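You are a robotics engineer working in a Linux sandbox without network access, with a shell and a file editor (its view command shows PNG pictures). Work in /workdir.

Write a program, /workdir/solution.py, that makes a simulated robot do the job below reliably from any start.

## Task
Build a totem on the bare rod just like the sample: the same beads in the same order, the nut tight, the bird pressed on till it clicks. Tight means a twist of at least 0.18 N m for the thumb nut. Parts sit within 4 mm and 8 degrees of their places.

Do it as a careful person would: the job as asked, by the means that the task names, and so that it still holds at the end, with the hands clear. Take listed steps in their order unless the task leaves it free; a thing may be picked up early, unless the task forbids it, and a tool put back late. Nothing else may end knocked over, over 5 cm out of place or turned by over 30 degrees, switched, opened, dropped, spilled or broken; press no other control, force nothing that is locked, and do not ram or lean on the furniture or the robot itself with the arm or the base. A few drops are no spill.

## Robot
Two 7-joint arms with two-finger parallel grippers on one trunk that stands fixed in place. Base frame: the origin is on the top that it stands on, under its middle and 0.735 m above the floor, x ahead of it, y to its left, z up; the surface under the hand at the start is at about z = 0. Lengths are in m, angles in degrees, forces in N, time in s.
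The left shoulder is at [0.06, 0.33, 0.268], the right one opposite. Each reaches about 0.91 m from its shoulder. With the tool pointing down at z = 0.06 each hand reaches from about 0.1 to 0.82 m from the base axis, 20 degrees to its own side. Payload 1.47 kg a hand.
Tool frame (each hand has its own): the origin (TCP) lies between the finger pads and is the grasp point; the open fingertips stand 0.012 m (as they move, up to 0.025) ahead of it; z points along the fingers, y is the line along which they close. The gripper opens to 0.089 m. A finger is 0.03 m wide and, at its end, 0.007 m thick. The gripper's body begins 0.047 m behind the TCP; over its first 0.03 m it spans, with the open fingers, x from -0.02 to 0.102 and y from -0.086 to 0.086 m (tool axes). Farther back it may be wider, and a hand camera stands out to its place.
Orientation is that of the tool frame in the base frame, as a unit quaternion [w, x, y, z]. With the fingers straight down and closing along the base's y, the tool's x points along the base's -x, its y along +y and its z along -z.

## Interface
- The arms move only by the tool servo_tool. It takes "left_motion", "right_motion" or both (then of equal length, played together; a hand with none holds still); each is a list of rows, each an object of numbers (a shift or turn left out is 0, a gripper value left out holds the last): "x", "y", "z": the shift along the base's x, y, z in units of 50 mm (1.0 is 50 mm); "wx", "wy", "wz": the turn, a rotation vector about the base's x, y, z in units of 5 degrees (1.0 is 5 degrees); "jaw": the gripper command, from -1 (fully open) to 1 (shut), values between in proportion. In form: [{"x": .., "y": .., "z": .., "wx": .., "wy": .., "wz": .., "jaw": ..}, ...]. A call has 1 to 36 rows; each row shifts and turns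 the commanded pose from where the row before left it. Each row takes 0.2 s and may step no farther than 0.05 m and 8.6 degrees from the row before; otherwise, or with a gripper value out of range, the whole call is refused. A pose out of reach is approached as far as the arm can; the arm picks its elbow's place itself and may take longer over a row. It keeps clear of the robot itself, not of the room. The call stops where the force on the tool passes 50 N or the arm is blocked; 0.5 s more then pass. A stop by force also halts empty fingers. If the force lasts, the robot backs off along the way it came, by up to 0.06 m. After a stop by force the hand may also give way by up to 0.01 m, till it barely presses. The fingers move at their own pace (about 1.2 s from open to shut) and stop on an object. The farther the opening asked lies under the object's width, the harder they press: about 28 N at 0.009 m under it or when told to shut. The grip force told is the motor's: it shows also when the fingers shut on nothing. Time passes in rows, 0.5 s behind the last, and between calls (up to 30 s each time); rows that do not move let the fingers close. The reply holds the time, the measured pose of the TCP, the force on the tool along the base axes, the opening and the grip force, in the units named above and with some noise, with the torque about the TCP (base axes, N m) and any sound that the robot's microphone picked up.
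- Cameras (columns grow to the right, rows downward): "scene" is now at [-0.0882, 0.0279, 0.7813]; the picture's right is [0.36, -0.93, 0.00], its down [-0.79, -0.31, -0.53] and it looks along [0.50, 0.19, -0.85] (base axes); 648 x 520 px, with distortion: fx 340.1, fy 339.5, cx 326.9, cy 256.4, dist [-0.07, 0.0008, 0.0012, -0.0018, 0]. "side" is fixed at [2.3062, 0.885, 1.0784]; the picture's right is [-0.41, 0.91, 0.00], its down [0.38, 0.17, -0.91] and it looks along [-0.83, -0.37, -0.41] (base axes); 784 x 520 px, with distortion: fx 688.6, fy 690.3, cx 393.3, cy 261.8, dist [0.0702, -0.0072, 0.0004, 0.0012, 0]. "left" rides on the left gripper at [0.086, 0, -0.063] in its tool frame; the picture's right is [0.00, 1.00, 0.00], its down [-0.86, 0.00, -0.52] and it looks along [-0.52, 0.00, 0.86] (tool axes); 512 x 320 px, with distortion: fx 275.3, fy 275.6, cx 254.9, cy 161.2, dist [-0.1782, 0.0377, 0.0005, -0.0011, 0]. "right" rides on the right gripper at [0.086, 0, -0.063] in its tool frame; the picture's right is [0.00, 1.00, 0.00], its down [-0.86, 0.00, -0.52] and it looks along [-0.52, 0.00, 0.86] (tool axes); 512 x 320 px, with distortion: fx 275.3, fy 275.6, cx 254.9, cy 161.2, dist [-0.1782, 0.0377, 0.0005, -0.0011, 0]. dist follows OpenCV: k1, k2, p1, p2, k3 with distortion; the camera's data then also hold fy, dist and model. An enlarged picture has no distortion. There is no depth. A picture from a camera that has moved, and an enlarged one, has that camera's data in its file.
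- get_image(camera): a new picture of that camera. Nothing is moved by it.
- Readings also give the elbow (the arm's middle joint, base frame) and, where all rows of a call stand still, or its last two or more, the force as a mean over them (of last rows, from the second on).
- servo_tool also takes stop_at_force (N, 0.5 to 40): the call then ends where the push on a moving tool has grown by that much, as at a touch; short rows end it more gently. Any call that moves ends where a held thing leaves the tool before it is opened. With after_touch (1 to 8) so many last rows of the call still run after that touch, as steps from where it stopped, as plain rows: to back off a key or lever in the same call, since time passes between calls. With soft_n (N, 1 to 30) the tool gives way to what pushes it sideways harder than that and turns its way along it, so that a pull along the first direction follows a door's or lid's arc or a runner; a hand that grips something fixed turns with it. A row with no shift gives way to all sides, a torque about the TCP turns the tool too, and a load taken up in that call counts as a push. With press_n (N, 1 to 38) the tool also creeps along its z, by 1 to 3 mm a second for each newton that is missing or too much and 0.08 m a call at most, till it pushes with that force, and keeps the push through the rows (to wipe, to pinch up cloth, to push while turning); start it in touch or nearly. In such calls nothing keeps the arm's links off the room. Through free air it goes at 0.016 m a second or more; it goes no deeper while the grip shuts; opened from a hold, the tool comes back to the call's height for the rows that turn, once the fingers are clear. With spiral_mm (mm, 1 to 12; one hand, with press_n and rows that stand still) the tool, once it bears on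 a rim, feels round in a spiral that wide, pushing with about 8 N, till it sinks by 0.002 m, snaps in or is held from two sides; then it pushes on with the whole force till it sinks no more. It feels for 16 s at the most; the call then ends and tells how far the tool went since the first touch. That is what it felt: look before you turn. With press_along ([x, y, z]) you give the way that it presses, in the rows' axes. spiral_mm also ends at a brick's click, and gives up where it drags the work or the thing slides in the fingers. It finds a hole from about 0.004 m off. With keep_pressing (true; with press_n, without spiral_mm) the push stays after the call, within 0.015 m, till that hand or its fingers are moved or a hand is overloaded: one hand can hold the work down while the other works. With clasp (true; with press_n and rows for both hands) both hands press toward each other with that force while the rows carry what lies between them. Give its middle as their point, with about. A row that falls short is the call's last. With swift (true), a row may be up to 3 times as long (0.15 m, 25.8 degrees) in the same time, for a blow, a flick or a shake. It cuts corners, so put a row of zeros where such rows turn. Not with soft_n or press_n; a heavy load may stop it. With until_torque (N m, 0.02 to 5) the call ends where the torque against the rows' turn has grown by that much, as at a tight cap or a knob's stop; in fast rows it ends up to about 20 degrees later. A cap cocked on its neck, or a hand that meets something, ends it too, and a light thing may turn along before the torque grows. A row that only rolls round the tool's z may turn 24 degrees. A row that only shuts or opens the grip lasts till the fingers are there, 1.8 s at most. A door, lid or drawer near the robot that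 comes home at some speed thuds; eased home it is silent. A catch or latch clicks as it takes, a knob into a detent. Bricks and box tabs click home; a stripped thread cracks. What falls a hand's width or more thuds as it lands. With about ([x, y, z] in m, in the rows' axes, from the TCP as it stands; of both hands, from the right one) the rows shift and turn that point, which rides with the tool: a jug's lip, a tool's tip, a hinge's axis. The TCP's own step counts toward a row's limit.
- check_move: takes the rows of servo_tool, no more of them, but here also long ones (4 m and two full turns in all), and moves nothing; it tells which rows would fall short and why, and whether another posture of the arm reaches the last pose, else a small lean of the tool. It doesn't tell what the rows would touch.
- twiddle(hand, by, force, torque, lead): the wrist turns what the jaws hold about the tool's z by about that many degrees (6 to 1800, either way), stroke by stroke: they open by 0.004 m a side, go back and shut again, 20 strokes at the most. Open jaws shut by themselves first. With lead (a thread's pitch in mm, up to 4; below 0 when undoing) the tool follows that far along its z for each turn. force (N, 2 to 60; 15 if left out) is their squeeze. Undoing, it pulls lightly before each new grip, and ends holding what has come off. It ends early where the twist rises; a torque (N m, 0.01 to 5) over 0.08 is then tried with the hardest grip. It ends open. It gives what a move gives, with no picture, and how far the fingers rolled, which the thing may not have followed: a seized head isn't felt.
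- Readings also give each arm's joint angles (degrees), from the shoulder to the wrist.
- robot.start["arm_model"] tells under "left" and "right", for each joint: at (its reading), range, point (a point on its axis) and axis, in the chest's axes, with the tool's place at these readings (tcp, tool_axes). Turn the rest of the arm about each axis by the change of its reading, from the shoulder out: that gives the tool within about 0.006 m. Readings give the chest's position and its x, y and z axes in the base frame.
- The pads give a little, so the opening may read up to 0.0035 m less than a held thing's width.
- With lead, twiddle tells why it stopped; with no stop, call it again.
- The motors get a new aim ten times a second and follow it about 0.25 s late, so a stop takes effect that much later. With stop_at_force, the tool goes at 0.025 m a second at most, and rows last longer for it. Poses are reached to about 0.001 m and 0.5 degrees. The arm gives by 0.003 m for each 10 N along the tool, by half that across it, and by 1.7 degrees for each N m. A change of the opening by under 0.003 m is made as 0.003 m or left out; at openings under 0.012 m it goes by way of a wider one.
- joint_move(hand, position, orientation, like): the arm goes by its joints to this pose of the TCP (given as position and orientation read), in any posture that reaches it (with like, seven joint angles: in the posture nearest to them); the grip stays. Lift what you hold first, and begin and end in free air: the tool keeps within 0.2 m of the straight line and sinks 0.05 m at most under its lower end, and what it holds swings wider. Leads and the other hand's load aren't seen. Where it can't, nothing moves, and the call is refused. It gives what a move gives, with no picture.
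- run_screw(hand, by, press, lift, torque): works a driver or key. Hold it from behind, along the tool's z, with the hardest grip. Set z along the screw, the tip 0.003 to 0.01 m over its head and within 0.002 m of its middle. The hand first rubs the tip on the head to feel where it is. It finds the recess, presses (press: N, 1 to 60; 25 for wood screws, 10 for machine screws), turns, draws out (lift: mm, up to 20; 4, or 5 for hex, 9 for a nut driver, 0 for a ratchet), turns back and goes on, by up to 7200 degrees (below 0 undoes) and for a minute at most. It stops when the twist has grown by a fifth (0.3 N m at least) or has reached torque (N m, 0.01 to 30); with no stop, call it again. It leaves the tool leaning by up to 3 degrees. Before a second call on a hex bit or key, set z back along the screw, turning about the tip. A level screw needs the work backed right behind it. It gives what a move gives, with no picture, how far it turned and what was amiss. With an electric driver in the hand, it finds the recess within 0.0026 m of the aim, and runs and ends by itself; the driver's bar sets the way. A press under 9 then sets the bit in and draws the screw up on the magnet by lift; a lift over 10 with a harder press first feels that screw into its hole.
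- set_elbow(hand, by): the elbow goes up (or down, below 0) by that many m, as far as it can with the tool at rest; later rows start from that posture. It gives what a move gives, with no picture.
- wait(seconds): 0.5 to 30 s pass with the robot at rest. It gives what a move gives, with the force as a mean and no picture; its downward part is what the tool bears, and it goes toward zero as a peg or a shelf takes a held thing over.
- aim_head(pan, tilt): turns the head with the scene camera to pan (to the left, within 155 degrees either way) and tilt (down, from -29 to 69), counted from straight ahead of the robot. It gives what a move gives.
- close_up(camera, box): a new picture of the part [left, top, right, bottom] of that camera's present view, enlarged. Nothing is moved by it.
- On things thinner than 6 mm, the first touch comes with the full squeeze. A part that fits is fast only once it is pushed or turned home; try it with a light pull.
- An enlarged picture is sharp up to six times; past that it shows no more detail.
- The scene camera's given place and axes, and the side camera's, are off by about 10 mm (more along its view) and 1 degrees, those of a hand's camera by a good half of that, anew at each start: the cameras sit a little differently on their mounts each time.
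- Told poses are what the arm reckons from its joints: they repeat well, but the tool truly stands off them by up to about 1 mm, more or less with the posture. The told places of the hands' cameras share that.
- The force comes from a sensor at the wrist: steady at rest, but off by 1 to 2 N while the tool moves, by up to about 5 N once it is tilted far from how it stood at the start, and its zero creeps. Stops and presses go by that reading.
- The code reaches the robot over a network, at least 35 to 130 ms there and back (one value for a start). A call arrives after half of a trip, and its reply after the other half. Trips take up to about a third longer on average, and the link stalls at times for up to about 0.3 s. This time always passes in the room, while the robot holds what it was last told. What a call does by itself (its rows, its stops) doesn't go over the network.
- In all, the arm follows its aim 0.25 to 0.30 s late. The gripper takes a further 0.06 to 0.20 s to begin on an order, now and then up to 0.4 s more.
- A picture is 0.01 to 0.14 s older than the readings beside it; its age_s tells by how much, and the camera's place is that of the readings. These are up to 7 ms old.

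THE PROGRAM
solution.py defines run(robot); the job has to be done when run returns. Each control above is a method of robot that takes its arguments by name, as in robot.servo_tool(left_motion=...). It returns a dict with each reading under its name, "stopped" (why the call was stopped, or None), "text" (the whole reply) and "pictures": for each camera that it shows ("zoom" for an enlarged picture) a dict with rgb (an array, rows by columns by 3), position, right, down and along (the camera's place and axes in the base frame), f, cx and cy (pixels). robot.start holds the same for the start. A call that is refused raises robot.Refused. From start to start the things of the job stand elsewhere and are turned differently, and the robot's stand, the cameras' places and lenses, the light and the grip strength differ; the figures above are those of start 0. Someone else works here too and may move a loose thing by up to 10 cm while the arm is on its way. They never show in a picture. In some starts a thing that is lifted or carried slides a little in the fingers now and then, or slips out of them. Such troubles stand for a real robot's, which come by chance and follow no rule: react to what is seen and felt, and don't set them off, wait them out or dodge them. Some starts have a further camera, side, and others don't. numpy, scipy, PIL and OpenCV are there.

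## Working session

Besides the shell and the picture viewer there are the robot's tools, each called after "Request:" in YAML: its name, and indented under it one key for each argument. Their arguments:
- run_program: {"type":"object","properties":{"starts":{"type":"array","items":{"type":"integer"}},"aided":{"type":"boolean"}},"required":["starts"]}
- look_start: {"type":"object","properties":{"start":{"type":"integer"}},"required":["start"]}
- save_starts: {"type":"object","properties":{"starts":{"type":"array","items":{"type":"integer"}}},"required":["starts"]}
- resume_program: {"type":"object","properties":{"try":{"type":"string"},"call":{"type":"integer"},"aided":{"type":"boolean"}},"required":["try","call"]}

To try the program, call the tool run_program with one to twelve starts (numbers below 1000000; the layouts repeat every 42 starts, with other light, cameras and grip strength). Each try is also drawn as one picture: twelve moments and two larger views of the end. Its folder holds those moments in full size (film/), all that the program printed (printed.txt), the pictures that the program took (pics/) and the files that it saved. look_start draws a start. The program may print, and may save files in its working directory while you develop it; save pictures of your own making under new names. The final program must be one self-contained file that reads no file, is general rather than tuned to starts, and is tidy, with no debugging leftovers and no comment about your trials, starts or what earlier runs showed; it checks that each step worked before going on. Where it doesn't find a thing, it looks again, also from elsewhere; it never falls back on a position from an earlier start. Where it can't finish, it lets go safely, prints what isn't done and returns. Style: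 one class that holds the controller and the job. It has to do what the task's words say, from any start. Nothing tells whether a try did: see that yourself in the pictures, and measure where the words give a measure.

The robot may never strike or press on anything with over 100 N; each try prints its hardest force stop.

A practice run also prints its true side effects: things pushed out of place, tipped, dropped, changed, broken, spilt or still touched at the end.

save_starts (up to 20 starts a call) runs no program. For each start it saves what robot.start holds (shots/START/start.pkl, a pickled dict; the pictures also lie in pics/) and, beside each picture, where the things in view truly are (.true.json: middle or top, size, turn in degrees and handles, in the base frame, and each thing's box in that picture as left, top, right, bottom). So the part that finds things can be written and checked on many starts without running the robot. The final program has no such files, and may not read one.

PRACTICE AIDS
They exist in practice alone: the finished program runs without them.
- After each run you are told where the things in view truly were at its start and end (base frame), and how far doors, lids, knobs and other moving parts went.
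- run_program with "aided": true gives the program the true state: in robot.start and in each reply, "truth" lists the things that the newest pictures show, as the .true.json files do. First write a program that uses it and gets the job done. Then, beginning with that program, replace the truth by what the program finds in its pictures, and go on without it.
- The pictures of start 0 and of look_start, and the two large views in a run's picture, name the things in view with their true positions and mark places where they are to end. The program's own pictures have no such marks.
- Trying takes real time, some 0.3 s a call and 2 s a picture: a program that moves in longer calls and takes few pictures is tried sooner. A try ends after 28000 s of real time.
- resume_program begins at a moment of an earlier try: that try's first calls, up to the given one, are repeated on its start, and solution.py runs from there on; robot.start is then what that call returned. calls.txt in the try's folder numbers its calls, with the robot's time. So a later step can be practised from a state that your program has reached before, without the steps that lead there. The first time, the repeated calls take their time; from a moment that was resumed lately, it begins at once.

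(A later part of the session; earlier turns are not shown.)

View /tmp/m.png

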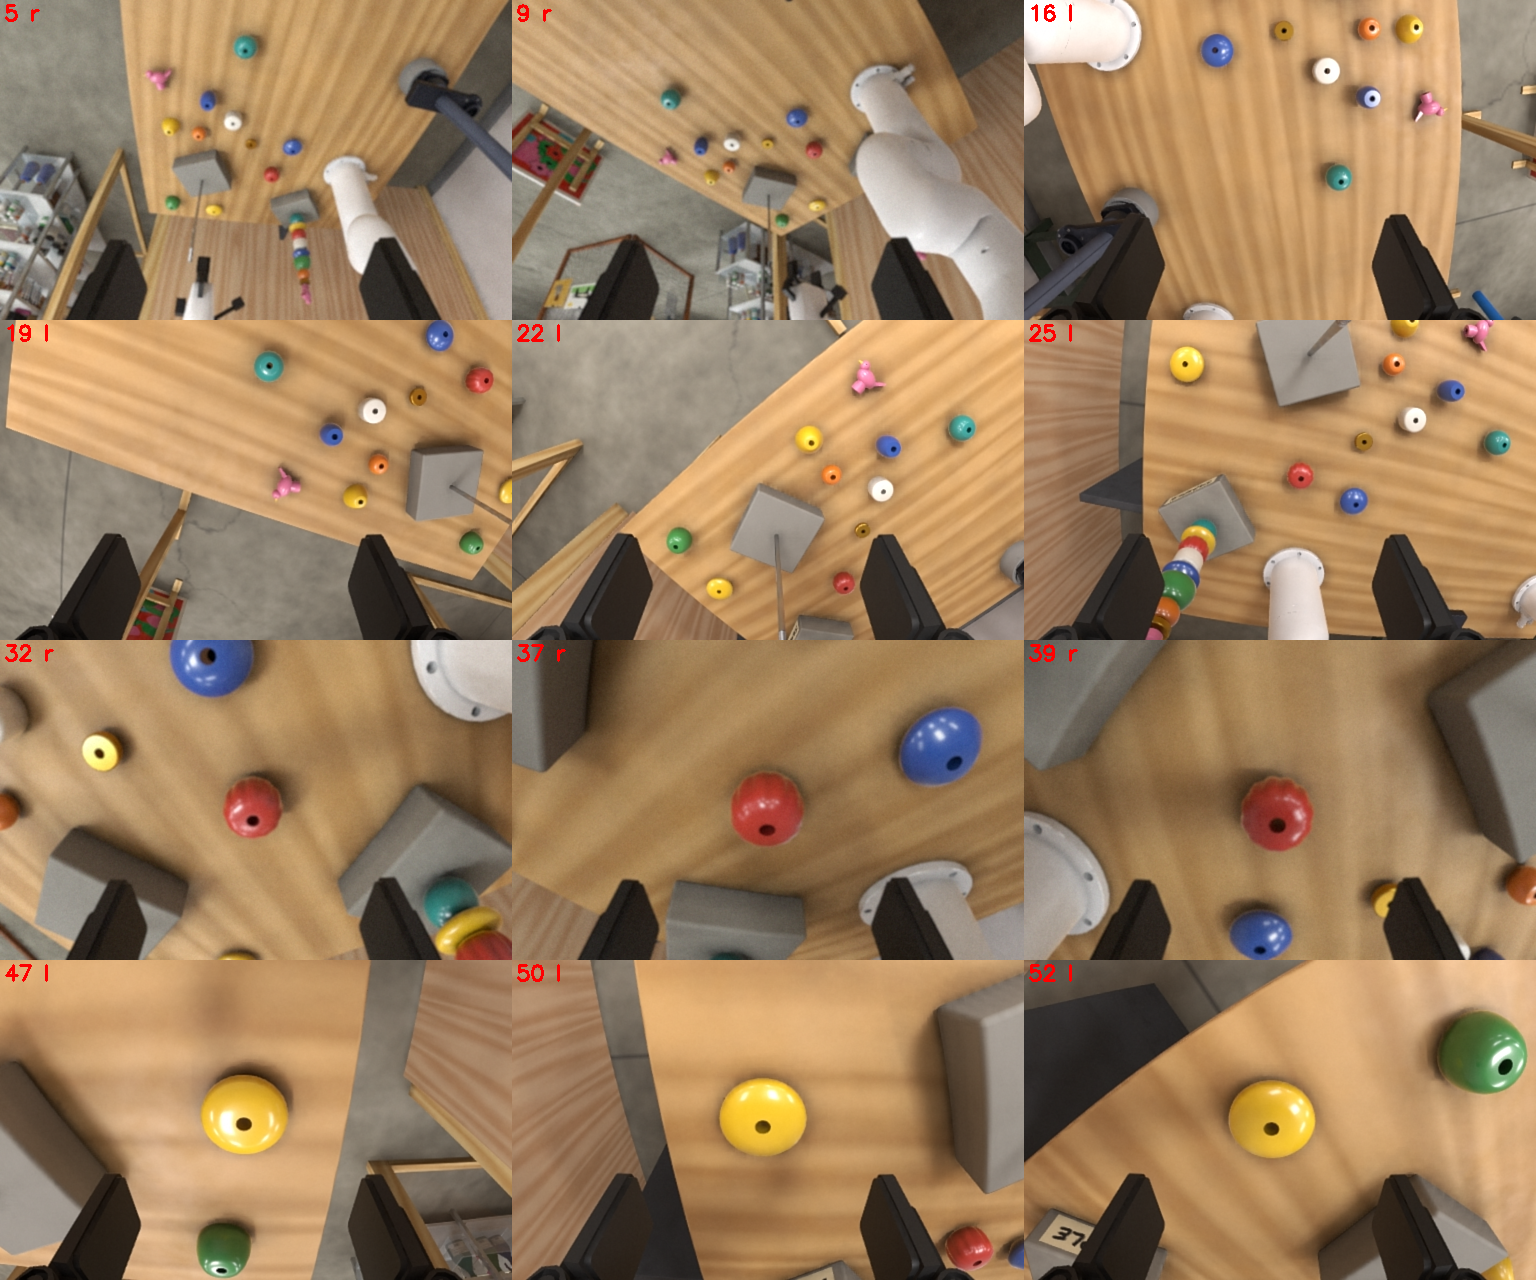

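```bash
cd /workdir/dev; ls parts; wc -l parts/*.py; md5sum ../solution.py; grep -n "def " parts/*.py | head -200
```

```text
10_head.py
15_kinds.py
20_link.py
30_kin.py
35_shapes.py
40_sight.py
50_job.py
90_run.py
   49 parts/10_head.py
   41 parts/15_kinds.py
   86 parts/20_link.py
  307 parts/30_kin.py
   45 parts/35_shapes.py
  384 parts/40_sight.py
  554 parts/50_job.py
    4 parts/90_run.py
 1470 total
2b2133969b758cd9b05fd4e215e4c2ab  ../solution.py
parts/20_link.py:2:    def __init__(self, robot):
parts/20_link.py:22:    def require(condition, trouble):
parts/20_link.py:26:    def pose(self, hand):
parts/20_link.py:30:    def joints(self, hand):
parts/20_link.py:33:    def opening(self, hand):
parts/20_link.py:36:    def force(self, hand):
parts/20_link.py:39:    def torque(self, hand):
parts/20_link.py:42:    def holds(self, hand):
parts/20_link.py:45:    def command(self, control, **arguments):
parts/20_link.py:51:    def servo(self, hand, rows, **options):
parts/20_link.py:54:    def shift(self, hand, by, spin=(0, 0, 0), step=0.03, **options):
parts/20_link.py:62:    def move(self, hand, p, R=None, **options):
parts/20_link.py:68:    def grip(self, hand, opening):
parts/20_link.py:71:    def travel(self, hand, start, goal):
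parts/30_kin.py:5:    def turn(axis, degrees):
parts/30_kin.py:11:    def spin(before, after):
parts/30_kin.py:18:    def facing(self, yaw, tilt=0.0):
parts/30_kin.py:23:    def balls_along(capsules):
parts/30_kin.py:28:    def load_arm(self, hand):
parts/30_kin.py:44:    def chain(arm, q):
parts/30_kin.py:55:    def forward(self, hand, q):
parts/30_kin.py:64:    def newton(self, hand, q, p, R, damping, fixed_swivel=False):
parts/30_kin.py:74:    def slack(self, hand, q):
parts/30_kin.py:80:    def postures(self, hand, p, R, flipped):
parts/30_kin.py:104:    def settle(self, hand, q):
parts/30_kin.py:112:    def follow(self, hand, q, p, R):
parts/30_kin.py:129:    def fingertip(opening):
parts/30_kin.py:133:    def hand_balls(self, opening, load):
parts/30_kin.py:144:    def body(self, hand, q, opening=None, load=None):
parts/30_kin.py:157:    def columns(self):
parts/30_kin.py:174:    def ball_gaps(centres, radii, others, other_radii):
parts/30_kin.py:180:    def room_on_table(self, centres, radii, link, work=None, floor=0.0):
parts/30_kin.py:192:    def clearance(self, hand, q, opening=None, load=None, care=1, **table):
parts/30_kin.py:213:    def route(self, hand, goal):
parts/30_kin.py:217:        def room(q):
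parts/30_kin.py:222:        def free(a, b):
parts/30_kin.py:246:    def options(self, hand, poses, cost, opening=None, load=None, care=1, settled=False, **table):
parts/30_kin.py:276:    def feasible(self, hand, poses, cost, **setting):
parts/30_kin.py:279:    def go(self, hand, poses, cost, cares=CARES, **setting):
parts/30_kin.py:288:    def other(self, hand):
parts/30_kin.py:291:    def park(self, hand):
parts/30_kin.py:301:    def watch(self, hand, target, distances, pitches, yaws=range(0, 360, 20)):
parts/35_shapes.py:5:    def lathe(outline, sides=32):
parts/35_shapes.py:10:    def catalogue(self):
parts/35_shapes.py:16:        def loose(name, colour, parts, hole, ends=(-1, 1), grip=(0, 0, 0)):
parts/40_sight.py:4:    def colour_gap(self, rgb, colour):
parts/40_sight.py:11:    def develop(self, hand, picture):
parts/40_sight.py:37:    def look(self, hand):
parts/40_sight.py:40:    def camera(self, view):
parts/40_sight.py:45:    def project(self, view, points):
parts/40_sight.py:50:    def ground(self, view, pixel, height):
parts/40_sight.py:56:    def labels(self, view, points):
parts/40_sight.py:63:    def hidden(origin, points, balls):
parts/40_sight.py:71:    def visible(self, view, points, name=None):
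parts/40_sight.py:93:    def outline(self, view, thing):
parts/40_sight.py:129:    def edges(self, view, thing, span):
parts/40_sight.py:153:    def adjust(self, things, views, spans, mounts=False):
parts/40_sight.py:196:    def match(self, thing, views, blur=1.2):
parts/40_sight.py:216:    def best_fit(self, guesses, views, keep=3, spans=(6, 4, 2.5, 2, 2)):
parts/40_sight.py:227:    def grey_blocks(self, views):
parts/40_sight.py:237:        def share(patch):
parts/40_sight.py:253:    def colourful(self, block, views):
parts/40_sight.py:262:    def find_towers(self, views):
parts/40_sight.py:278:    def spots(self, views, kind):
parts/40_sight.py:299:    def on_table(point):
parts/40_sight.py:302:    def lies_on_table(self, view, pixel):
parts/40_sight.py:310:    def rest_poses(self, name, tumbled):
parts/40_sight.py:319:    def support(self, point):
parts/40_sight.py:324:    def identify(self, names, views, tumbled=False):
parts/40_sight.py:346:    def taken(self, point, ignored):
parts/40_sight.py:351:    def read_totem(self, tower, view):
parts/40_sight.py:355:        def agreement(stack):
parts/40_sight.py:362:        def grown(stack, level):
parts/40_sight.py:373:    def stack_top(self, names=None):
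parts/40_sight.py:377:    def thing(self, name, position, axes, leeway=RESTING):
parts/40_sight.py:380:    def carried(self, hand):
parts/50_job.py:4:    def use(self, hand):
parts/50_job.py:9:    def overviews(self, hand):
parts/50_job.py:16:    def close_views(self, hand):
parts/50_job.py:25:    def survey(self):
parts/50_job.py:45:    def side_views(self, tower):
parts/50_job.py:52:    def read_sample(self):
parts/50_job.py:62:    def confirm(self, name, views, least=GOOD_MATCH, flips=(0,)):
parts/50_job.py:73:    def review(self, name, views):
parts/50_job.py:83:    def search(self, name, near):
parts/50_job.py:85:        def pictures():
parts/50_job.py:99:    def lost(self, name, trouble):
parts/50_job.py:104:    def seat(self, name):
parts/50_job.py:108:    def on_rod(self, name, view):
parts/50_job.py:121:    def grip_point(thing):
parts/50_job.py:124:    def grasps(self, thing):
parts/50_job.py:137:    def grasp_place(self, thing, R):
parts/50_job.py:144:    def in_tool(thing, p, R):
parts/50_job.py:147:    def approach(self, name, whim):
parts/50_job.py:171:    def fetch(self, name, whim):
parts/50_job.py:212:    def lift(self, hand):
parts/50_job.py:223:    def load_slid(self, hand, view):
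parts/50_job.py:225:        def fit(leeway):
parts/50_job.py:242:    def let_go(self, hand, opening):
parts/50_job.py:248:    def inland(self, spots):
parts/50_job.py:253:    def spot_costs(self, spots, ignored=None):
parts/50_job.py:260:    def nudge(self, name):
parts/50_job.py:277:    def set_down(self, hand):
parts/50_job.py:293:    def free_hands(self):
parts/50_job.py:312:    def threadings(self, load):
parts/50_job.py:337:        def place(height, axes):
parts/50_job.py:346:    def rod_tip(self, views):
parts/50_job.py:348:        def rod_on(stand, spans):
parts/50_job.py:361:    def caught(self, hand):
parts/50_job.py:369:    def slip_on(self, hand, tip):
parts/50_job.py:371:        def sunk():
parts/50_job.py:374:        def on():
parts/50_job.py:390:    def swivel(self, hand, spin, by=(0, 0, 0)):
parts/50_job.py:394:    def ease(self, hand, free):
parts/50_job.py:402:    def slide(self, hand, height, free):
parts/50_job.py:412:    def swing(self, hand, R, free):
parts/50_job.py:427:    def thread(self, hand):
parts/50_job.py:461:    def mount(self, name):
parts/50_job.py:485:    def come_down(self, place, yaws, roll, opening):
parts/50_job.py:497:    def tighten(self):
parts/50_job.py:514:    def press(self, hand, travel, force):
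parts/50_job.py:521:    def press_bird(self):
parts/50_job.py:534:    def work(self):
parts/90_run.py:3:def run(robot):
```

```bash
cd /workdir/dev; cat parts/10_head.py parts/15_kinds.py parts/20_link.py parts/35_shapes.py
```

```text
"""Builds a bead totem like the sample: reads it, threads the beads, screws the nut tight and clicks the bird on."""
from itertools import product
from types import SimpleNamespace as Record

import cv2
import numpy as np
from scipy.spatial import ConvexHull
from scipy.spatial.transform import Rotation


class TotemBuilder:
    """Controller and job. Lengths are in metres, joint angles in radians, directions of the tool in degrees."""

    HANDS = ("left", "right")
    UP = np.array([0.0, 0.0, 1.0])
    FULL_OPENING = 0.0888
    JOINT_EFFORT = np.array([1, 1, 1, 1, 0.7, 0.7, 0.3])
    CAMERA_PLACE, CAMERA_PITCH = np.array([0.086, 0.0, -0.063]), 31.2

    # The right arm's links with all joints at zero, from its shoulder: link, both ends, radius. The left is mirrored.
    LINKS = (
        (0, (0, 0, -0.22), (0, 0, 0), 0.056), (0, (0, 0, 0), (0, 0.03, 0), 0.054),
        (1, (0, 0.074, 0), (0, 0.074, 0.125), 0.052), (1, (0, 0.07, 0.125), (0, 0, 0.13), 0.054),
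        (1, (0, 0, 0.07), (0, 0, 0.21), 0.05),
        (2, (0, 0, 0.21), (0.0525, 0, 0.293), 0.054), (2, (0.0525, -0.04, 0.293), (0.0525, 0.005, 0.293), 0.054),
        (3, (0.0525, -0.078, 0.293), (-0.025, -0.07, 0.365), 0.052),
        (3, (-0.025, -0.06, 0.365), (-0.025, 0, 0.375), 0.05), (3, (-0.025, 0, 0.375), (-0.025, 0, 0.5), 0.047),
        (4, (-0.025, 0, 0.5), (-0.025, -0.05, 0.58), 0.04), (4, (-0.025, -0.05, 0.58), (-0.025, -0.05, 0.636), 0.042),
        (5, (-0.025, -0.02, 0.636), (-0.025, 0.02, 0.636), 0.045),
        (5, (-0.025, 0.02, 0.636), (-0.101, 0, 0.636), 0.046), (5, (-0.101, 0, 0.625), (-0.101, 0, 0.71), 0.044),
    )
    # Balls (x, y, z, radius) in the tool frame that cover the gripper's body and its camera.
    PALM = (
        (0, 0.03, -0.075, 0.03), (0, -0.03, -0.075, 0.03), (0, 0, -0.075, 0.03), (0, 0.02, -0.11, 0.036),
        (0, -0.02, -0.11, 0.036), (0, 0, -0.15, 0.046), (-0.042, 0, -0.1, 0.027), (0.088, 0, -0.078, 0.022),
        (0.058, 0, -0.108, 0.014),
    )
    # The room that each link keeps, times a care factor: the lower one is used only where nothing else reaches.
    CARES = (1, 0.5)
    MARGINS = np.array([0.006, 0.006, 0.012, 0.012, 0.012, 0.012, 0.008, 0.003])
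    # The head's mast: foot, top and radius.
    MAST = (((0, 0, 0), (0.02, 0, 0.1), 0.06), ((0.04, 0, 0.1), (-0.09, 0.02, 0.62), 0.04),
            ((-0.09, 0.02, 0.62), (-0.09, 0.02, 0.8), 0.06))

    BASE_SIDE, BASE_TOP, ROD_TOP, TOTEM_TOP = 0.128, 0.045, 0.288, 0.328
    NUT_TRAVEL, BIRD_FOOT = 0.007, 0.278
    STROKE = 100
    # Headings to look from: the handiest of all first, then each third of the circle.
    SIDES = (range(0, 360, 20), range(0, 120, 20), range(120, 240, 20), range(240, 360, 20))

    # Turned things: colours (brass may glare) and outline as (radius, height) in mm from the foot up.
    TURNED = {
        "ball": ("teal", ((12.3, 0), (16.6, 3), (19.7, 7), (22.1, 11.5), (23.3, 16), (23.7, 20))),
        "saucer": ("yellow", ((13, 0), (19.5, 1.6), (25.5, 4), (27.7, 7.5), (27.8, 9))),
        "melon": ("red", ((14.1, 0), (19.5, 4), (21.9, 10), (22.6, 18))),
        "drum": ("grey", ((16.8, 0), (19.2, 0.8), (20.2, 3), (20.3, 15))),
        "diamond": ("blue", ((13.3, 0), (23.2, 10), (25.3, 13), (25.4, 15))),
        "berry": ("orange", ((11.8, 0), (14.2, 3), (16.8, 7.5), (17.7, 13.5))),
        "barrel": ("blue", ((12.9, 0), (17.4, 12), (18.2, 23))),
        "bell": ("green", ((23.3, 0), (25, 1.5), (25.4, 7), (24.1, 16), (21.6, 24), (17.3, 31), (12.5, 34))),
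        "cone": ("yellow", ((20, 0), (23.4, 2), (23.8, 6), (11.4, 31))),
        "nut": ("yellow grey", ((8.5, 0), (14.9, 6), (14.9, 13), (14, 14))),
    }
    # From above, the nut's flanks merge with its shadow, so it looks slimmer.
    SLIM_NUT = ((10, 0), (14.2, 10), (14.2, 14))
    # The tilts at which a thing can come to rest after a fall.
    TUMBLED = {
        "ball": (45, 67, 90), "melon": (72, 90), "drum": (90,), "diamond": (42,), "berry": (50, 70, 90),
        "barrel": (90,), "bell": (105, 128, 180), "cone": (117, 180), "nut": (50, 90, 180), "bird": (0, 60, 168),
    }
    FASTENERS = ("nut", "bird")
    ONE_WAY_UP = ("bell", "cone", "nut", "bird")
    # Each colour is a stretch in the plane of log(red / green) and log(blue / green).
    COLOURS = {
        "wood": ((0.18, -0.3), (0.33, -0.55)), "grey": ((0, 0), (0.06, -0.12)), "teal": ((-0.25, -0.1), (-1.3, -0.1)),
        "green": ((-0.25, -0.4), (-0.8, -0.75)), "blue": ((-0.1, 0.25), (-0.7, 0.8)),
        "pink": ((0.3, 0.12), (0.7, 0.25)), "red": ((0.6, -0.12), (1.4, -0.35)),
        "orange": ((0.52, -0.62), (0.8, -1.3)), "yellow": ((0.12, -0.65), (0.35, -1.7)),
    }
    WOOD, GREY = 0, 1
    WOOD_TINT = np.exp([0.215, 0, -0.36])
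    SURE_MATCH, GOOD_MATCH, FAIR_MATCH = 0.55, 0.4, 0.3
    # How far a fit may move a thing: along x, y, z and about x, y, z.
    RESTING = np.array([0.02, 0.02, 0.0001, 0.001, 0.001, 0.3])
    LEANING = np.array([0.02, 0.02, 0.001, 0.15, 0.15, 0.3])
    THREADED = np.array([0.002, 0.002, 0.003, 0.02, 0.02, 0.3])
    UPRIGHT_ROD = np.array([0.004, 0.004, 0.003, 0.015, 0.015, 0.001])
    MOUNTED = np.array([0.001, 0.001, 0.002, 0.0017, 0.0017, 0.0017])
    SLIDING = np.array([0.0003, 0.0003, 0.01, 0.001, 0.001, 0.001])
    TWISTING = np.array([0.0003, 0.0003, 0.01, 0.05, 0.05, 0.05])

    def __init__(self, robot):
        self.robot = robot
        self.state = robot.start
        self.arms = {hand: self.load_arm(hand) for hand in self.HANDS}
        self.dice = np.random.default_rng(0)
        self.kinds = self.catalogue()
        self.mounts = {hand: np.zeros(6) for hand in self.HANDS}
        self.balance = {}
        self.things = {}
        self.held = dict.fromkeys(self.HANDS)
        self.table = [arm.point[0] for arm in self.arms.values()]
        self.astray = None
        self.taken_at = None
        self.threaded = []
        self.topmost = None
        self.snapped = False

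    # ------------------------------------------------------------------ readings and moves

    @staticmethod
    def require(condition, trouble):
        if not condition:
            raise RuntimeError(trouble)

    def pose(self, hand):
        w, x, y, z = self.state[hand + "_orientation"]
        return np.array(self.state[hand + "_position"]), Rotation.from_quat([x, y, z, w]).as_matrix()

    def joints(self, hand):
        return np.radians(self.state[hand + "_joint angles"])

    def opening(self, hand):
        return self.state[hand + "_opening"]

    def force(self, hand):
        return np.array(self.state[hand + "_wrist_force"])

    def torque(self, hand):
        return np.array(self.state[hand + "_ft_torque"])

    def holds(self, hand):
        return self.opening(hand) > 0.015 and self.state[hand + "_grasp_force"] > 6

    def command(self, control, **arguments):
        """Runs one of the robot's controls, keeps its readings and listens for the bird's click."""
        self.state = getattr(self.robot, control)(**arguments)
        self.snapped |= any(line.startswith("heard") and "snap" in line for line in self.state["text"].splitlines())
        return self.state

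    def servo(self, hand, rows, **options):
        return self.command("servo_tool", **{hand + "_motion": rows}, **options)

    def shift(self, hand, by, spin=(0, 0, 0), step=0.03, **options):
        """Moves the tool straight by a shift and a rotation vector. False if the move was stopped."""
        by, spin = np.asarray(by, float), np.degrees(spin)
        count = int(max(np.linalg.norm(by) / step, np.linalg.norm(spin) / 8)) + 1
        row = dict(zip(("x", "y", "z", "wx", "wy", "wz"), map(float, np.r_[by / 0.05, spin / 5] / count)))
        return not any(self.servo(hand, [row] * min(36, count - done), **options)["stopped"]
                       for done in range(0, count, 36))

    def move(self, hand, p, R=None, **options):
        """Moves the tool straight to a pose. False if the move was stopped or fell short."""
        at, axes = self.pose(hand)
        went = self.shift(hand, p - at, self.spin(axes, axes if R is None else R), **options)
        return went and np.linalg.norm(p - self.pose(hand)[0]) < 0.004

    def grip(self, hand, opening):
        self.servo(hand, [{"jaw": float(np.clip(1 - 2 * opening / self.FULL_OPENING, -1, 1))}])

    def travel(self, hand, start, goal):
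        """Goes between two postures in legs short enough that the joints move evenly. False if the robot refuses."""
        wrist = 0.8 if min(start[5], goal[5]) > 0.35 else 0.25
        legs = int((np.abs(goal - start) / [0.6, 0.6, 0.6, 0.6, 0.8, wrist, 2.0]).max()) + 1
        q = np.linspace(start, goal, legs + 1)
        for last, posture, p, R in zip(q, q[1:], *self.forward(hand, q[1:])[:2]):
            try:
                reply = self.command("joint_move", hand=hand, position=p.tolist(), like=np.degrees(posture).tolist(),
                                     orientation=np.roll(Rotation.from_matrix(R).as_quat(), 1).tolist())
                self.require(not reply["stopped"], reply["stopped"])
            except self.robot.Refused:
                half = (last + posture) / 2
                if np.abs(posture - last).max() < 0.15 or not (self.travel(hand, last, half)
                                                               and self.travel(hand, half, posture)):
                    return False
        return True

    # ------------------------------------------------------------------ shapes

    @staticmethod
    def lathe(outline, sides=32):
        """Points on the body that an outline of (radius, height) sweeps around z."""
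        angle = np.linspace(0, 2 * np.pi, sides, endpoint=False)
        return np.vstack([np.c_[r * np.cos(angle), r * np.sin(angle), np.full(sides, z)] for r, z in outline])

    def catalogue(self):
        """Each kind of thing as a union of convex point clouds, with z along its hole or rod.

        ends are the circles (radius, height) that close the hole or the rod. Loose things are centred on their middle,
        and grip is the point between the fingers that hold them.
        """
        def loose(name, colour, parts, hole, ends=(-1, 1), grip=(0, 0, 0)):
            height = np.ptp(np.vstack(parts)[:, 2]) / 1000
            parts = [part / 1000 - [0, 0, height / 2] for part in parts]
            cloud = np.vstack(parts)
            return Record(name=name, colours=[list(self.COLOURS).index(word) for word in colour.split()], parts=parts,
                          ends=[(hole, end * height / 2) for end in ends], cloud=cloud, heart=np.zeros(3),
                          grip=np.array(grip), height=height, reach=np.hypot(*cloud.T[:2]).max(),
                          width=2 * np.abs(cloud[:, 0] - grip[0]).max())

        kinds = []
        for name, (colour, outline) in self.TURNED.items():
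            if name not in self.ONE_WAY_UP:
                outline += tuple((r, 2 * outline[-1][1] - z) for r, z in outline[-2::-1])
            hole, grip = 0.0042 if name == "nut" else 0.00475, {"nut": 0.003, "bell": -0.01}.get(name, 0)
            kinds.append(loose(name, colour, [self.lathe(outline)], hole, grip=(0, 0, grip)))
        kinds.append(loose("slim nut", "yellow", [self.lathe(self.SLIM_NUT)], 0.0042))
        ball = self.lathe([(np.sin(a), np.cos(a)) for a in np.linspace(0, np.pi, 13)], 24)
        tail = np.array([(-19.6, 5.6, 26.3), (-16.2, 5.6, 31.3), (-33, 7, 38.5), (-32.2, 7, 39.7)])
        socket, head = self.lathe(((10, 0), (10, 9.8), (7.8, 17))), ball * 8.2 + (15, 0, 39.5)
        trunk = ball * (19.8, 11.8, 12) @ self.turn("y", 9.6) + (-0.9, 0, 25.3)
        bird = [socket, trunk, head, np.vstack([tail, tail * (1, -1, 1)])]
        kinds.append(loose("bird", "pink", bird, 0.004, ends=(-1,), grip=(-0.002, 0, 0.012)))
        corners = np.array([(x, y, z) for x in (-1, 1) for y in (-1, 1) for z in (-1, 1)])
        half = np.array([self.BASE_SIDE, self.BASE_SIDE, self.BASE_TOP]) / 2
        block = np.vstack([corners * (half - 0.0027 * (1 - face)) + [0, 0, half[2]] for face in np.eye(3)])
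        rod = self.lathe([(0.0039, self.BASE_TOP), (0.0037, self.ROD_TOP - 0.0007), (0.0032, self.ROD_TOP)], 16)
        tip = [(0.0032, self.ROD_TOP)]
        for name, parts, ends in (("sample", [block], []), ("stand", [block, rod], tip), ("rod", [rod], tip)):
            kinds.append(Record(name=name, colours=[self.GREY], parts=parts, ends=ends, heart=self.BASE_TOP * self.UP))
        return {kind.name: kind for kind in kinds}
```

```bash
cd /workdir/dev; cat parts/40_sight.py
```

```text
    # ------------------------------------------------------------------ pictures

    def colour_gap(self, rgb, colour):
        """How far the hue and saturation of each pixel are from the colour with this number."""
        log = np.log(rgb + 6)
        near, far = (complex(*end) for end in list(self.COLOURS.values())[colour])
        along = (log[..., 0] - log[..., 1] + 1j * (log[..., 2] - log[..., 1]) - near) / (far - near)
        return np.abs(along - along.real.clip(0, 1)) * abs(far - near)

    def develop(self, hand, picture):
        """A hand camera's picture, freed of distortion and colour cast, with a colour label per pixel (-1: none)."""
        lens = np.array([[picture["f"], 0, picture["cx"]], [0, picture["fy"], picture["cy"]], [0, 0, 1]])
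        size = (np.array(picture["rgb"].shape[1::-1]) * 1.2).astype(int)
        pinhole = np.array([[picture["f"], 0, size[0] / 2], [0, picture["f"], size[1] / 2], [0, 0, 1]])
        maps = cv2.initUndistortRectifyMap(lens, np.array(picture["dist"]), None, pinhole, size.tolist(), cv2.CV_32FC1)
        rgb = cv2.remap(picture["rgb"], *maps, cv2.INTER_CUBIC, borderMode=cv2.BORDER_REPLICATE).astype(np.float32)
        rgb = cv2.GaussianBlur(rgb, (0, 0), 0.6)
        inside = cv2.erode(cv2.remap(np.ones(picture["rgb"].shape[:2], np.uint8), *maps, cv2.INTER_NEAREST), None) > 0
        if hand not in self.balance:
            wood = rgb[inside & (np.abs(np.log((rgb + 6) / (rgb[..., 1:2] + 6) / self.WOOD_TINT)) < 0.13).all(axis=2)]
            tint = np.median(np.vstack([(wood + 6) / (wood[:, 1:2] + 6), self.WOOD_TINT]), axis=0)
            self.balance[hand] = (self.WOOD_TINT / tint).astype(np.float32)
        rgb *= self.balance[hand]
        gaps = [self.colour_gap(rgb, colour) for colour in range(len(self.COLOURS))]
        label = np.where(inside, np.argmin(gaps, axis=0), -1)
        axes = Rotation.from_matrix(np.transpose([picture[key] for key in ("right", "down", "along")])).as_matrix()
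        robot, loads = [self.balls_along(self.MAST)], {}
        for arm in self.HANDS:
            centres, radii, link = self.body(arm, self.joints(arm)[None])
            robot.append(np.c_[centres[0], radii][(link != 6) | (arm != hand)])
            if self.held[arm]:
                loads[self.held[arm].kind.name] = np.r_[self.carried(arm).position, self.held[arm].kind.reach]
        return Record(hand=hand, rgb=rgb, label=label.astype(np.int8), f=picture["f"], centre=size / 2,
                      position=np.array(picture["position"]), axes=axes, robot=np.vstack(robot), loads=loads)

    def look(self, hand):
        return self.develop(hand, self.robot.get_image(camera=hand)["pictures"][hand])

    def camera(self, view):
        """The camera's place and axes, corrected for how it sits on its mount."""
        mount = self.mounts[view.hand]
        return view.position + view.axes @ mount[:3], view.axes @ cv2.Rodrigues(mount[3:])[0]

    def project(self, view, points):
        origin, axes = self.camera(view)
        local = (points - origin) @ axes
        return view.centre + view.f * local[..., :2] / np.maximum(local[..., 2:], 0.01)

    def ground(self, view, pixel, height):
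        """The point at this height that a pixel shows."""
        origin, axes = self.camera(view)
        ray = axes @ np.r_[(pixel - view.centre) / view.f, 1]
        return origin + ray * (origin[2] - height) / max(-ray[2], 0.01)

    def labels(self, view, points):
        """The colour label that the picture has at each point, -1 where it is outside."""
        u, v = np.moveaxis(np.round(self.project(view, points)).astype(int), -1, 0)
        rows, columns = view.label.shape
        return np.where((u >= 0) & (u < columns) & (v >= 0) & (v < rows), view.label[v % rows, u % columns], -1)

    @staticmethod
    def hidden(origin, points, balls):
        """Which points cannot be seen from the origin for the balls."""
        rays, centres = points - origin, balls[:, :3] - origin
        length = np.linalg.norm(rays, axis=1, keepdims=True)
        along = rays / length @ centres.T
        nearest = along.clip(0, length)
        return ((centres ** 2).sum(axis=1) - nearest * (2 * along - nearest) < balls[:, 3] ** 2).any(axis=1)

    def visible(self, view, points, name=None):
        """Which points of the named thing are in the picture, and not behind the robot, its load or a tower."""
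        origin = self.camera(view)[0]
        balls = [view.robot] + [ball for load, ball in view.loads.items() if load != name]
        seen = (self.labels(view, points) >= 0) & ~self.hidden(origin, points, np.vstack(balls))
        for tower, top in (("sample", self.TOTEM_TOP), ("stand", self.stack_top())):
            if tower not in self.things:
                continue
            foot, axes = self.things[tower].position, self.things[tower].axes
            if tower != name:
                half = self.BASE_SIDE / 2
                box = np.array([[-half, -half, 0], [half, half, self.BASE_TOP - 0.002]])
                crossings = (box - (origin - foot) @ axes)[:, None] / ((points - origin) @ axes + 1e-12)
                seen &= crossings.min(axis=0).max(axis=1) > crossings.max(axis=0).min(axis=1).clip(max=1)
            if top > self.BASE_TOP:
                beads = self.balls_along([(foot + [0, 0, self.BASE_TOP + 0.02], foot + [0, 0, top - 0.01], 0.028)])
                beads[beads[:, 2] > self.ROD_TOP, 3] = 0.042
                seen &= (points[:, 2] > top) | ~self.hidden(origin, points, beads)
        return seen

    # ------------------------------------------------------------------ fitting shapes to pictures

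    def outline(self, view, thing):
        """Visible points on a thing's silhouette and its hole's rim, their picture normals, and which are the rim's."""
        kind, origin = thing.kind, self.camera(view)[0]
        slim = kind.name == "nut" and (origin - thing.position) @ thing.axes[:, 2] > 0.03
        clouds = [thing.position + part @ thing.axes.T for part in (self.kinds["slim nut"] if slim else kind).parts]
        solids = len(clouds)
        for radius, height in kind.ends:
            toward = (origin - thing.position) @ thing.axes - [0, 0, height]
            if toward[2] * np.sign(height) > 0.25 * np.linalg.norm(toward):
                clouds.append(thing.position + self.lathe([(radius, height)]) @ thing.axes.T)
        rings = []
        for cloud in clouds:
            pixels = self.project(view, cloud)
            order = cv2.convexHull(pixels.astype(np.float32), returnPoints=False).ravel()
            order = np.r_[order, order[0]]
            sides = np.diff(pixels[order], axis=0)
            lengths = np.linalg.norm(sides, axis=1) + 1e-9
            rings.append((cloud[order], pixels[order[:-1]], sides[:, ::-1] * [1, -1] / lengths[:, None], lengths))
        found = []
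        for index, (corners, _, normals, lengths) in enumerate(rings):
            run = np.r_[0, np.cumsum(lengths)]
            at = np.linspace(0, run[-1], int(np.clip(run[-1] / 2, 12, 160)), endpoint=False)
            side = np.searchsorted(run, at, "right") - 1
            share = ((at - run[side]) / lengths[side])[:, None]
            depth = np.linalg.norm(corners - origin, axis=1, keepdims=True)
            share = share * depth[side] / (share * depth[side] + (1 - share) * depth[side + 1])
            points = corners[side] + share * (corners[side + 1] - corners[side])
            pixels, free = self.project(view, points), np.ones(len(at), bool)
            for other, (_, starts, outward, _) in enumerate(rings[:solids]):
                if index != other and index < solids:
                    free &= (pixels @ outward.T - (starts * outward).sum(axis=1)).max(axis=1) > 1.5
            found.append((points[free], normals[side][free], np.full(free.sum(), index >= solids)))
        points, normals, rim = map(np.concatenate, zip(*found))
        seen = self.visible(view, points, kind.name)
        return points[seen], normals[seen], rim[seen]

    def edges(self, view, thing, span):
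        """Searches across the expected outline, span pixels either way, for the thing's edges in the picture."""
        points, normals, rim = self.outline(view, thing)
        if len(points) < 6:
            return None
        steps = np.arange(-span - 2.5, span + 2.6, 0.5)
        across = (self.project(view, points)[:, None] + steps[:, None] * normals[:, None]).astype(np.float32)
        rgb = cv2.remap(view.rgb, across, None, cv2.INTER_LINEAR, borderMode=cv2.BORDER_REPLICATE)
        gap = np.min([self.colour_gap(rgb, colour) for colour in thing.kind.colours], axis=0)
        gap[rim] = 0.3 * np.log(rgb[rim].sum(axis=2) + 20)
        change = np.linalg.norm(rgb[:, 6:-4] - rgb[:, 4:-6], axis=2)
        agreement = ((gap[:, 10:] + gap[:, 8:-2] - gap[:, :-10] - gap[:, 2:-8]) / 0.25).clip(0.15, 1)
        if thing.kind.name in ("stand", "rod"):
            agreement[points[:, 2] > 2 * self.BASE_TOP] = 1
        steps = steps[5:-5]
        best = np.argmax(change * agreement * np.exp(-0.5 * (steps / span) ** 2), axis=1).clip(1, len(steps) - 2)
        rows = np.arange(len(points))
        low, peak, high = (change[rows, best + k] for k in (-1, 0, 1))
        offset = steps[best] + (0.25 * (high - low) / np.maximum(2 * peak - low - high, 1e-6)).clip(-0.5, 0.5)
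        inner, middle, outer = (rgb[rows, best + k] for k in (2, 5, 8))
        contrast = np.linalg.norm(outer - inner, axis=1) / (middle.mean(axis=1) + 20)
        weight = (contrast / 0.18).clip(0, 1) * np.sqrt(agreement[rows, best])
        return Record(points=points, normals=normals, rim=rim, offset=offset, weight=weight)

    def adjust(self, things, views, spans, mounts=False):
        """Shifts and turns the things, and on request the cameras' mounts, till the outlines meet the pictures' edges.

        A thing's leeway tells how far it may be off, and spans how many pixels each round searches.
        """
        count = len(things)
        mount_leeway = self.MOUNTED if mounts else np.full(6, 1e-9)
        stiffness = np.diag(np.concatenate([thing.leeway for thing in things] + [mount_leeway] * 2) ** -2.0)
        moved = np.r_[np.zeros(6 * count), *(self.mounts[hand] * mounts for hand in self.HANDS)]
        for span in spans:
            rows, offsets, weights = [], [], []
            for view in views:
                origin, axes = self.camera(view)
                column = 6 * (count + self.HANDS.index(view.hand))
                for index, thing in enumerate(things):
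                    edge = self.edges(view, thing, span)
                    if edge:
                        local = (edge.points - origin) @ axes
                        in_depth = -(edge.normals * local[:, :2]).sum(axis=1) / local[:, 2]
                        pull = np.c_[edge.normals, in_depth] * view.f / local[:, 2:]
                        lever, push = edge.points - thing.position, pull @ axes.T
                        row = np.zeros((len(local), len(moved)))
                        row[:, 6 * index:6 * index + 6] = np.c_[push, np.cross(lever, push)]
                        row[:, column:column + 6] = -np.c_[pull, np.cross(local, pull)]
                        # Blur makes a whole outline look a little wider or narrower, so its size counts for little.
                        mean = 0.93 * np.outer(~edge.rim, edge.weight * ~edge.rim) / (edge.weight @ ~edge.rim + 1e-6)
                        rows.append(row - mean @ row)
                        offsets.append(edge.offset - mean @ edge.offset)
                        weights.append(edge.weight)
            if not rows:
                return
            J, offset, weight = map(np.concatenate, (rows, offsets, weights))
            step = np.zeros(len(moved))
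            for scale in (span, span / 2, span / 4, span / 4):
                trusted = J.T * weight / (1 + ((offset - J @ step) / scale) ** 2) ** 2
                step = np.linalg.solve(trusted @ J + stiffness, trusted @ offset - stiffness @ moved)
            moved += step
            for thing, change in zip(things, step.reshape(-1, 6)):
                thing.position = thing.position + change[:3]
                thing.axes = cv2.Rodrigues(change[3:])[0] @ thing.axes
            if mounts:
                self.mounts = dict(zip(self.HANDS, moved[-12:].reshape(2, 6).copy()))

    def match(self, thing, views, blur=1.2):
        """How well the pictures bear out a thing's outline, colour and open hole, from 0 (or not shown) to 1."""
        outline, hole = [0] * 5, [0.3] * 2
        for view in views:
            within = blur * max(1, 0.0009 * view.f / np.linalg.norm(thing.position - view.position))
            edge = self.edges(view, thing, 2 * within)
            if edge and (~edge.rim).sum() > 8:
                met = edge.weight / (1 + (edge.offset / within) ** 4)
                inner = 0.7 * edge.points + 0.3 * (thing.position + thing.kind.heart @ thing.axes.T)
                coloured = np.isin(self.labels(view, inner[~edge.rim]), thing.kind.colours).mean()
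                outline += list(met[~edge.rim] * min(1, 0.3 + coloured + (thing.kind.name == "rod")))
                hole += list(met[edge.rim])
        outline, hole = np.mean(outline), np.mean(hole)
        if thing.kind.name not in self.TURNED or thing.leeway is self.THREADED:
            return 0.9 * outline
        # Between the fingers, the hole may be outside the picture and the flanks in shadow.
        if np.linalg.norm(thing.position - views[-1].position) < 0.135:
            return (2 * outline + hole) / 3
        return outline * (0.2 + 0.8 * hole)

    def best_fit(self, guesses, views, keep=3, spans=(6, 4, 2.5, 2, 2)):
        """Fits the most promising of the guesses at a thing's pose. Gives the best one, with its match as score."""
        if len(guesses) > keep:
            guesses = sorted(guesses, key=lambda guess: -self.match(guess, views, blur=3))[:keep]
        for guess in guesses:
            self.adjust([guess], views, spans)
            guess.score = self.match(guess, views)
        return max(guesses, key=lambda guess: guess.score)

    # ------------------------------------------------------------------ finding things

    def grey_blocks(self, views):
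        """The things on the table that look most like a totem's base."""
        cell = 0.005
        x, y = np.meshgrid(np.arange(0, 0.95, cell), np.arange(-0.5, 0.85, cell), indexing="ij")
        grid = np.c_[x.ravel(), y.ravel(), np.full(x.size, self.BASE_TOP)]
        seen = np.array([self.visible(view, grid) for view in views])
        grey = np.array([self.labels(view, grid) == self.GREY for view in views]) & seen
        seen, grey = (votes.sum(axis=0).reshape(x.shape).astype(np.float32) for votes in (seen, grey))
        radius = np.hypot(*np.mgrid[-26:27, -26:27]) * cell

        def share(patch):
            patch = (patch / patch.sum()).astype(np.float32)
            return cv2.filter2D(grey, -1, patch) / (cv2.filter2D(seen, -1, patch) + 0.05)

        response = (share(radius < 0.06) - share((radius > 0.095) & (radius < 0.13))).ravel()
        blocks = []
        while response.max() > 0.25 and len(blocks) < 8:
            foot, greyness = grid[response.argmax()] * [1, 1, 0], response.max()
            response[np.linalg.norm(grid[:, :2] - foot[:2], axis=1) < 0.11] = 0
            guesses = [self.thing("sample", foot, self.turn("z", yaw)) for yaw in range(0, 90, 15)]
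            for guess in guesses:
                self.adjust([guess], views, (12, 8))
            blocks.append(self.best_fit(guesses, views))
            blocks[-1].greyness = greyness
        return [block for block in blocks if block.score > self.FAIR_MATCH and self.on_table(block.position)]

    def colourful(self, block, views):
        """The share of the height above a block at which the pictures show colour."""
        shares = []
        for shift in np.mgrid[-1:2, -1:2, :1].reshape(3, -1).T * 0.012:
            rod = block.position + shift + np.outer(np.arange(0.07, 0.32, 0.005), self.UP)
            labels = np.concatenate([self.labels(view, rod)[self.visible(view, rod)] for view in views])
            shares.append((labels > self.GREY).sum() / (len(labels) + 5))
        return max(shares)

    def find_towers(self, views):
        """Notes where the stand is, and the sample if that is not known yet. True if both are known then."""
        blocks = self.grey_blocks(views)
        if "sample" not in self.things:
            evidence = [block.score * self.colourful(block, views) for block in blocks]
            if max(evidence, default=0) < 0.5 / len(views) ** 0.6:
                return False
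            self.things["sample"] = blocks[np.argmax(evidence)]
        stands = [self.best_fit([self.thing("stand", block.position, block.axes)], views) for block in blocks
                  if block.greyness > 0.7 and np.linalg.norm(block.position - self.things["sample"].position) > 0.1]
        stand = max(stands, key=lambda stand: stand.score, default=None)
        if stand is None or stand.score < 0.37:
            return False
        self.things["stand"] = stand
        return True

    def spots(self, views, kind):
        """Patches of a kind's colour and about its size over the table, as (view, pixel), the largest of each place."""
        found = []
        for view in views:
            mask = view.label == kind.colours[0]
            if kind.colours[0] == self.GREY:
                mask &= view.rgb[..., 2] > 1.15 * np.median(view.rgb[view.label == self.WOOD, 2])
            mask = cv2.morphologyEx(mask.astype(np.uint8), cv2.MORPH_OPEN, np.ones((3, 3), np.uint8))
            _, _, stats, middles = cv2.connectedComponentsWithStats(mask)
            for area, pixel in zip(stats[1:, cv2.CC_STAT_AREA], middles[1:]):
                point = self.ground(view, pixel, 0.016)
                full = np.pi * (view.f * kind.reach / ((point - view.position) @ view.axes[:, 2])) ** 2
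                if 0.15 < area / full < 2.5 and self.visible(view, point[None])[0] and self.lies_on_table(view, pixel):
                    found.append((area, point, view, pixel))
        spots = []
        for _, point, view, pixel in sorted(found, key=lambda spot: -spot[0]):
            if all(np.linalg.norm(point - spot[0]) > 0.006 for spot in spots):
                spots.append((point, view, pixel))
        return [spot[1:] for spot in spots]

    @staticmethod
    def on_table(point):
        return -0.1 < point[0] < 0.92 and -0.5 < point[1] < 0.8

    def lies_on_table(self, view, pixel):
        """Whether what a pixel shows has the table's wood around it, or the stand's base under it."""
        point = self.ground(view, pixel, 0.016)
        ring = point + self.lathe([(0.04, -0.016), (0.055, -0.016)])
        around = self.labels(view, ring)[self.visible(view, ring)]
        on_base = self.support(self.ground(view, pixel, self.BASE_TOP + 0.016)) > 0
        return on_base or self.on_table(point) and (around == self.WOOD).sum() > 0.3 * len(around)

    def rest_poses(self, name, tumbled):
        """How a thing lies as laid out, or may lie after a fall: tilt, axes at all headings, leeway, handicap."""
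        poses = [(83, 8.5, 0), (83, 171.5, 0)] if name == "bird" else [(0, 0, 0)]
        poses += [(tilt, 90, 0.1) for tilt in self.TUMBLED.get(name, ()) if tumbled]
        for tilt, roll, handicap in poses:
            yaws = np.arange(0, 360, 20 if name == "bird" or tilt % 180 else 360)
            leeway = self.LEANING if handicap and tilt % 180 else self.RESTING
            yield tilt, self.turn("z", yaws) @ self.turn("x", tilt) @ self.turn("z", roll), leeway, handicap

    def support(self, point):
        """The height of what lies under a point: the stand's base or the table."""
        stand = self.things["stand"]
        return self.BASE_TOP * (np.abs((point - stand.position) @ stand.axes)[:2].max() < self.BASE_SIDE / 2)

    def identify(self, names, views, tumbled=False):
        """Looks for the named loose things in the pictures and notes their poses. Gives the names not found."""
        fits = []
        for name in names:
            kind, poses = self.kinds[name], self.rest_poses(name, tumbled)
            for (view, pixel), (tilt, turns, leeway, handicap) in product(self.spots(views, kind), poses):
                for level in {0, self.support(self.ground(view, pixel, self.BASE_TOP + 0.016)) * tumbled}:
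                    place = self.ground(view, pixel, level - (kind.cloud @ turns[0, 2]).min())
                    if self.taken(place, names) or self.support(place) != level:
                        continue
                    guesses = [self.thing(name, place, axes, leeway) for axes in turns]
                    fit = self.best_fit(guesses, views, 4, (10, 6, 4, 2.5, 2))
                    fitted_tilt = np.degrees(np.arccos(fit.axes[2, 2].clip(-1, 1)))
                    if fit.score > self.GOOD_MATCH and abs(fitted_tilt - tilt) < 16:
                        fits.append((handicap - fit.score, fit))
        missing = list(names)
        for _, fit in sorted(fits, key=lambda ranked: ranked[0]):
            if fit.kind.name in missing and not self.taken(fit.position, missing):
                self.things[fit.kind.name] = fit
                missing.remove(fit.kind.name)
        return missing

    def taken(self, point, ignored):
        """Whether another known thing is at this place."""
        return any(np.linalg.norm((point - thing.position)[:2]) < 0.02
                   for name, thing in self.things.items() if name not in ignored)

    def read_totem(self, tower, view):
        """The names of the beads on a tower's rod, from the bottom up: the stack that best explains a side view."""
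        foot, origin = self.things[tower].position, self.camera(view)[0]

        def agreement(stack):
            painted = np.full(view.label.shape, -2, np.int8)
            for kind, middle in sorted(stack, key=lambda bead: -np.linalg.norm(bead[1] - origin)):
                hull = cv2.convexHull(np.round(16 * self.project(view, middle + kind.cloud)).astype(np.int32))
                cv2.fillConvexPoly(painted, hull, kind.colours[0], shift=4)
            return np.count_nonzero(painted == view.label), np.count_nonzero(painted >= 0)

        def grown(stack, level):
            right, painted = agreement(stack)
            best = right - 0.4 * painted, [kind.name for kind, _ in stack]
            for kind in [self.kinds[name] for name in self.TURNED if name not in best[1] + ["nut"]]:
                bead = kind, foot + (level + kind.height / 2) * self.UP
                if level + kind.height < self.ROD_TOP and np.dot(agreement([bead]), (1, -0.12)) > 0:
                    best = max(best, grown(stack + [bead], level + kind.height))
            return best

        return max(grown([], self.BASE_TOP + error) for error in (-0.004, 0, 0.004))[1]

    def stack_top(self, names=None):
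        """The height up to which the named things, or those threaded so far, cover a rod."""
        return self.BASE_TOP + sum(self.kinds[name].height for name in (self.threaded if names is None else names))

    def thing(self, name, position, axes, leeway=RESTING):
        return Record(kind=self.kinds[name], position=position, axes=axes, leeway=leeway)

    def carried(self, hand):
        """What a hand holds, as a thing in the base frame."""
        p, R = self.pose(hand)
        load = self.held[hand]
        return self.thing(load.kind.name, p + R @ load.position, R @ load.axes, self.SLIDING)
```

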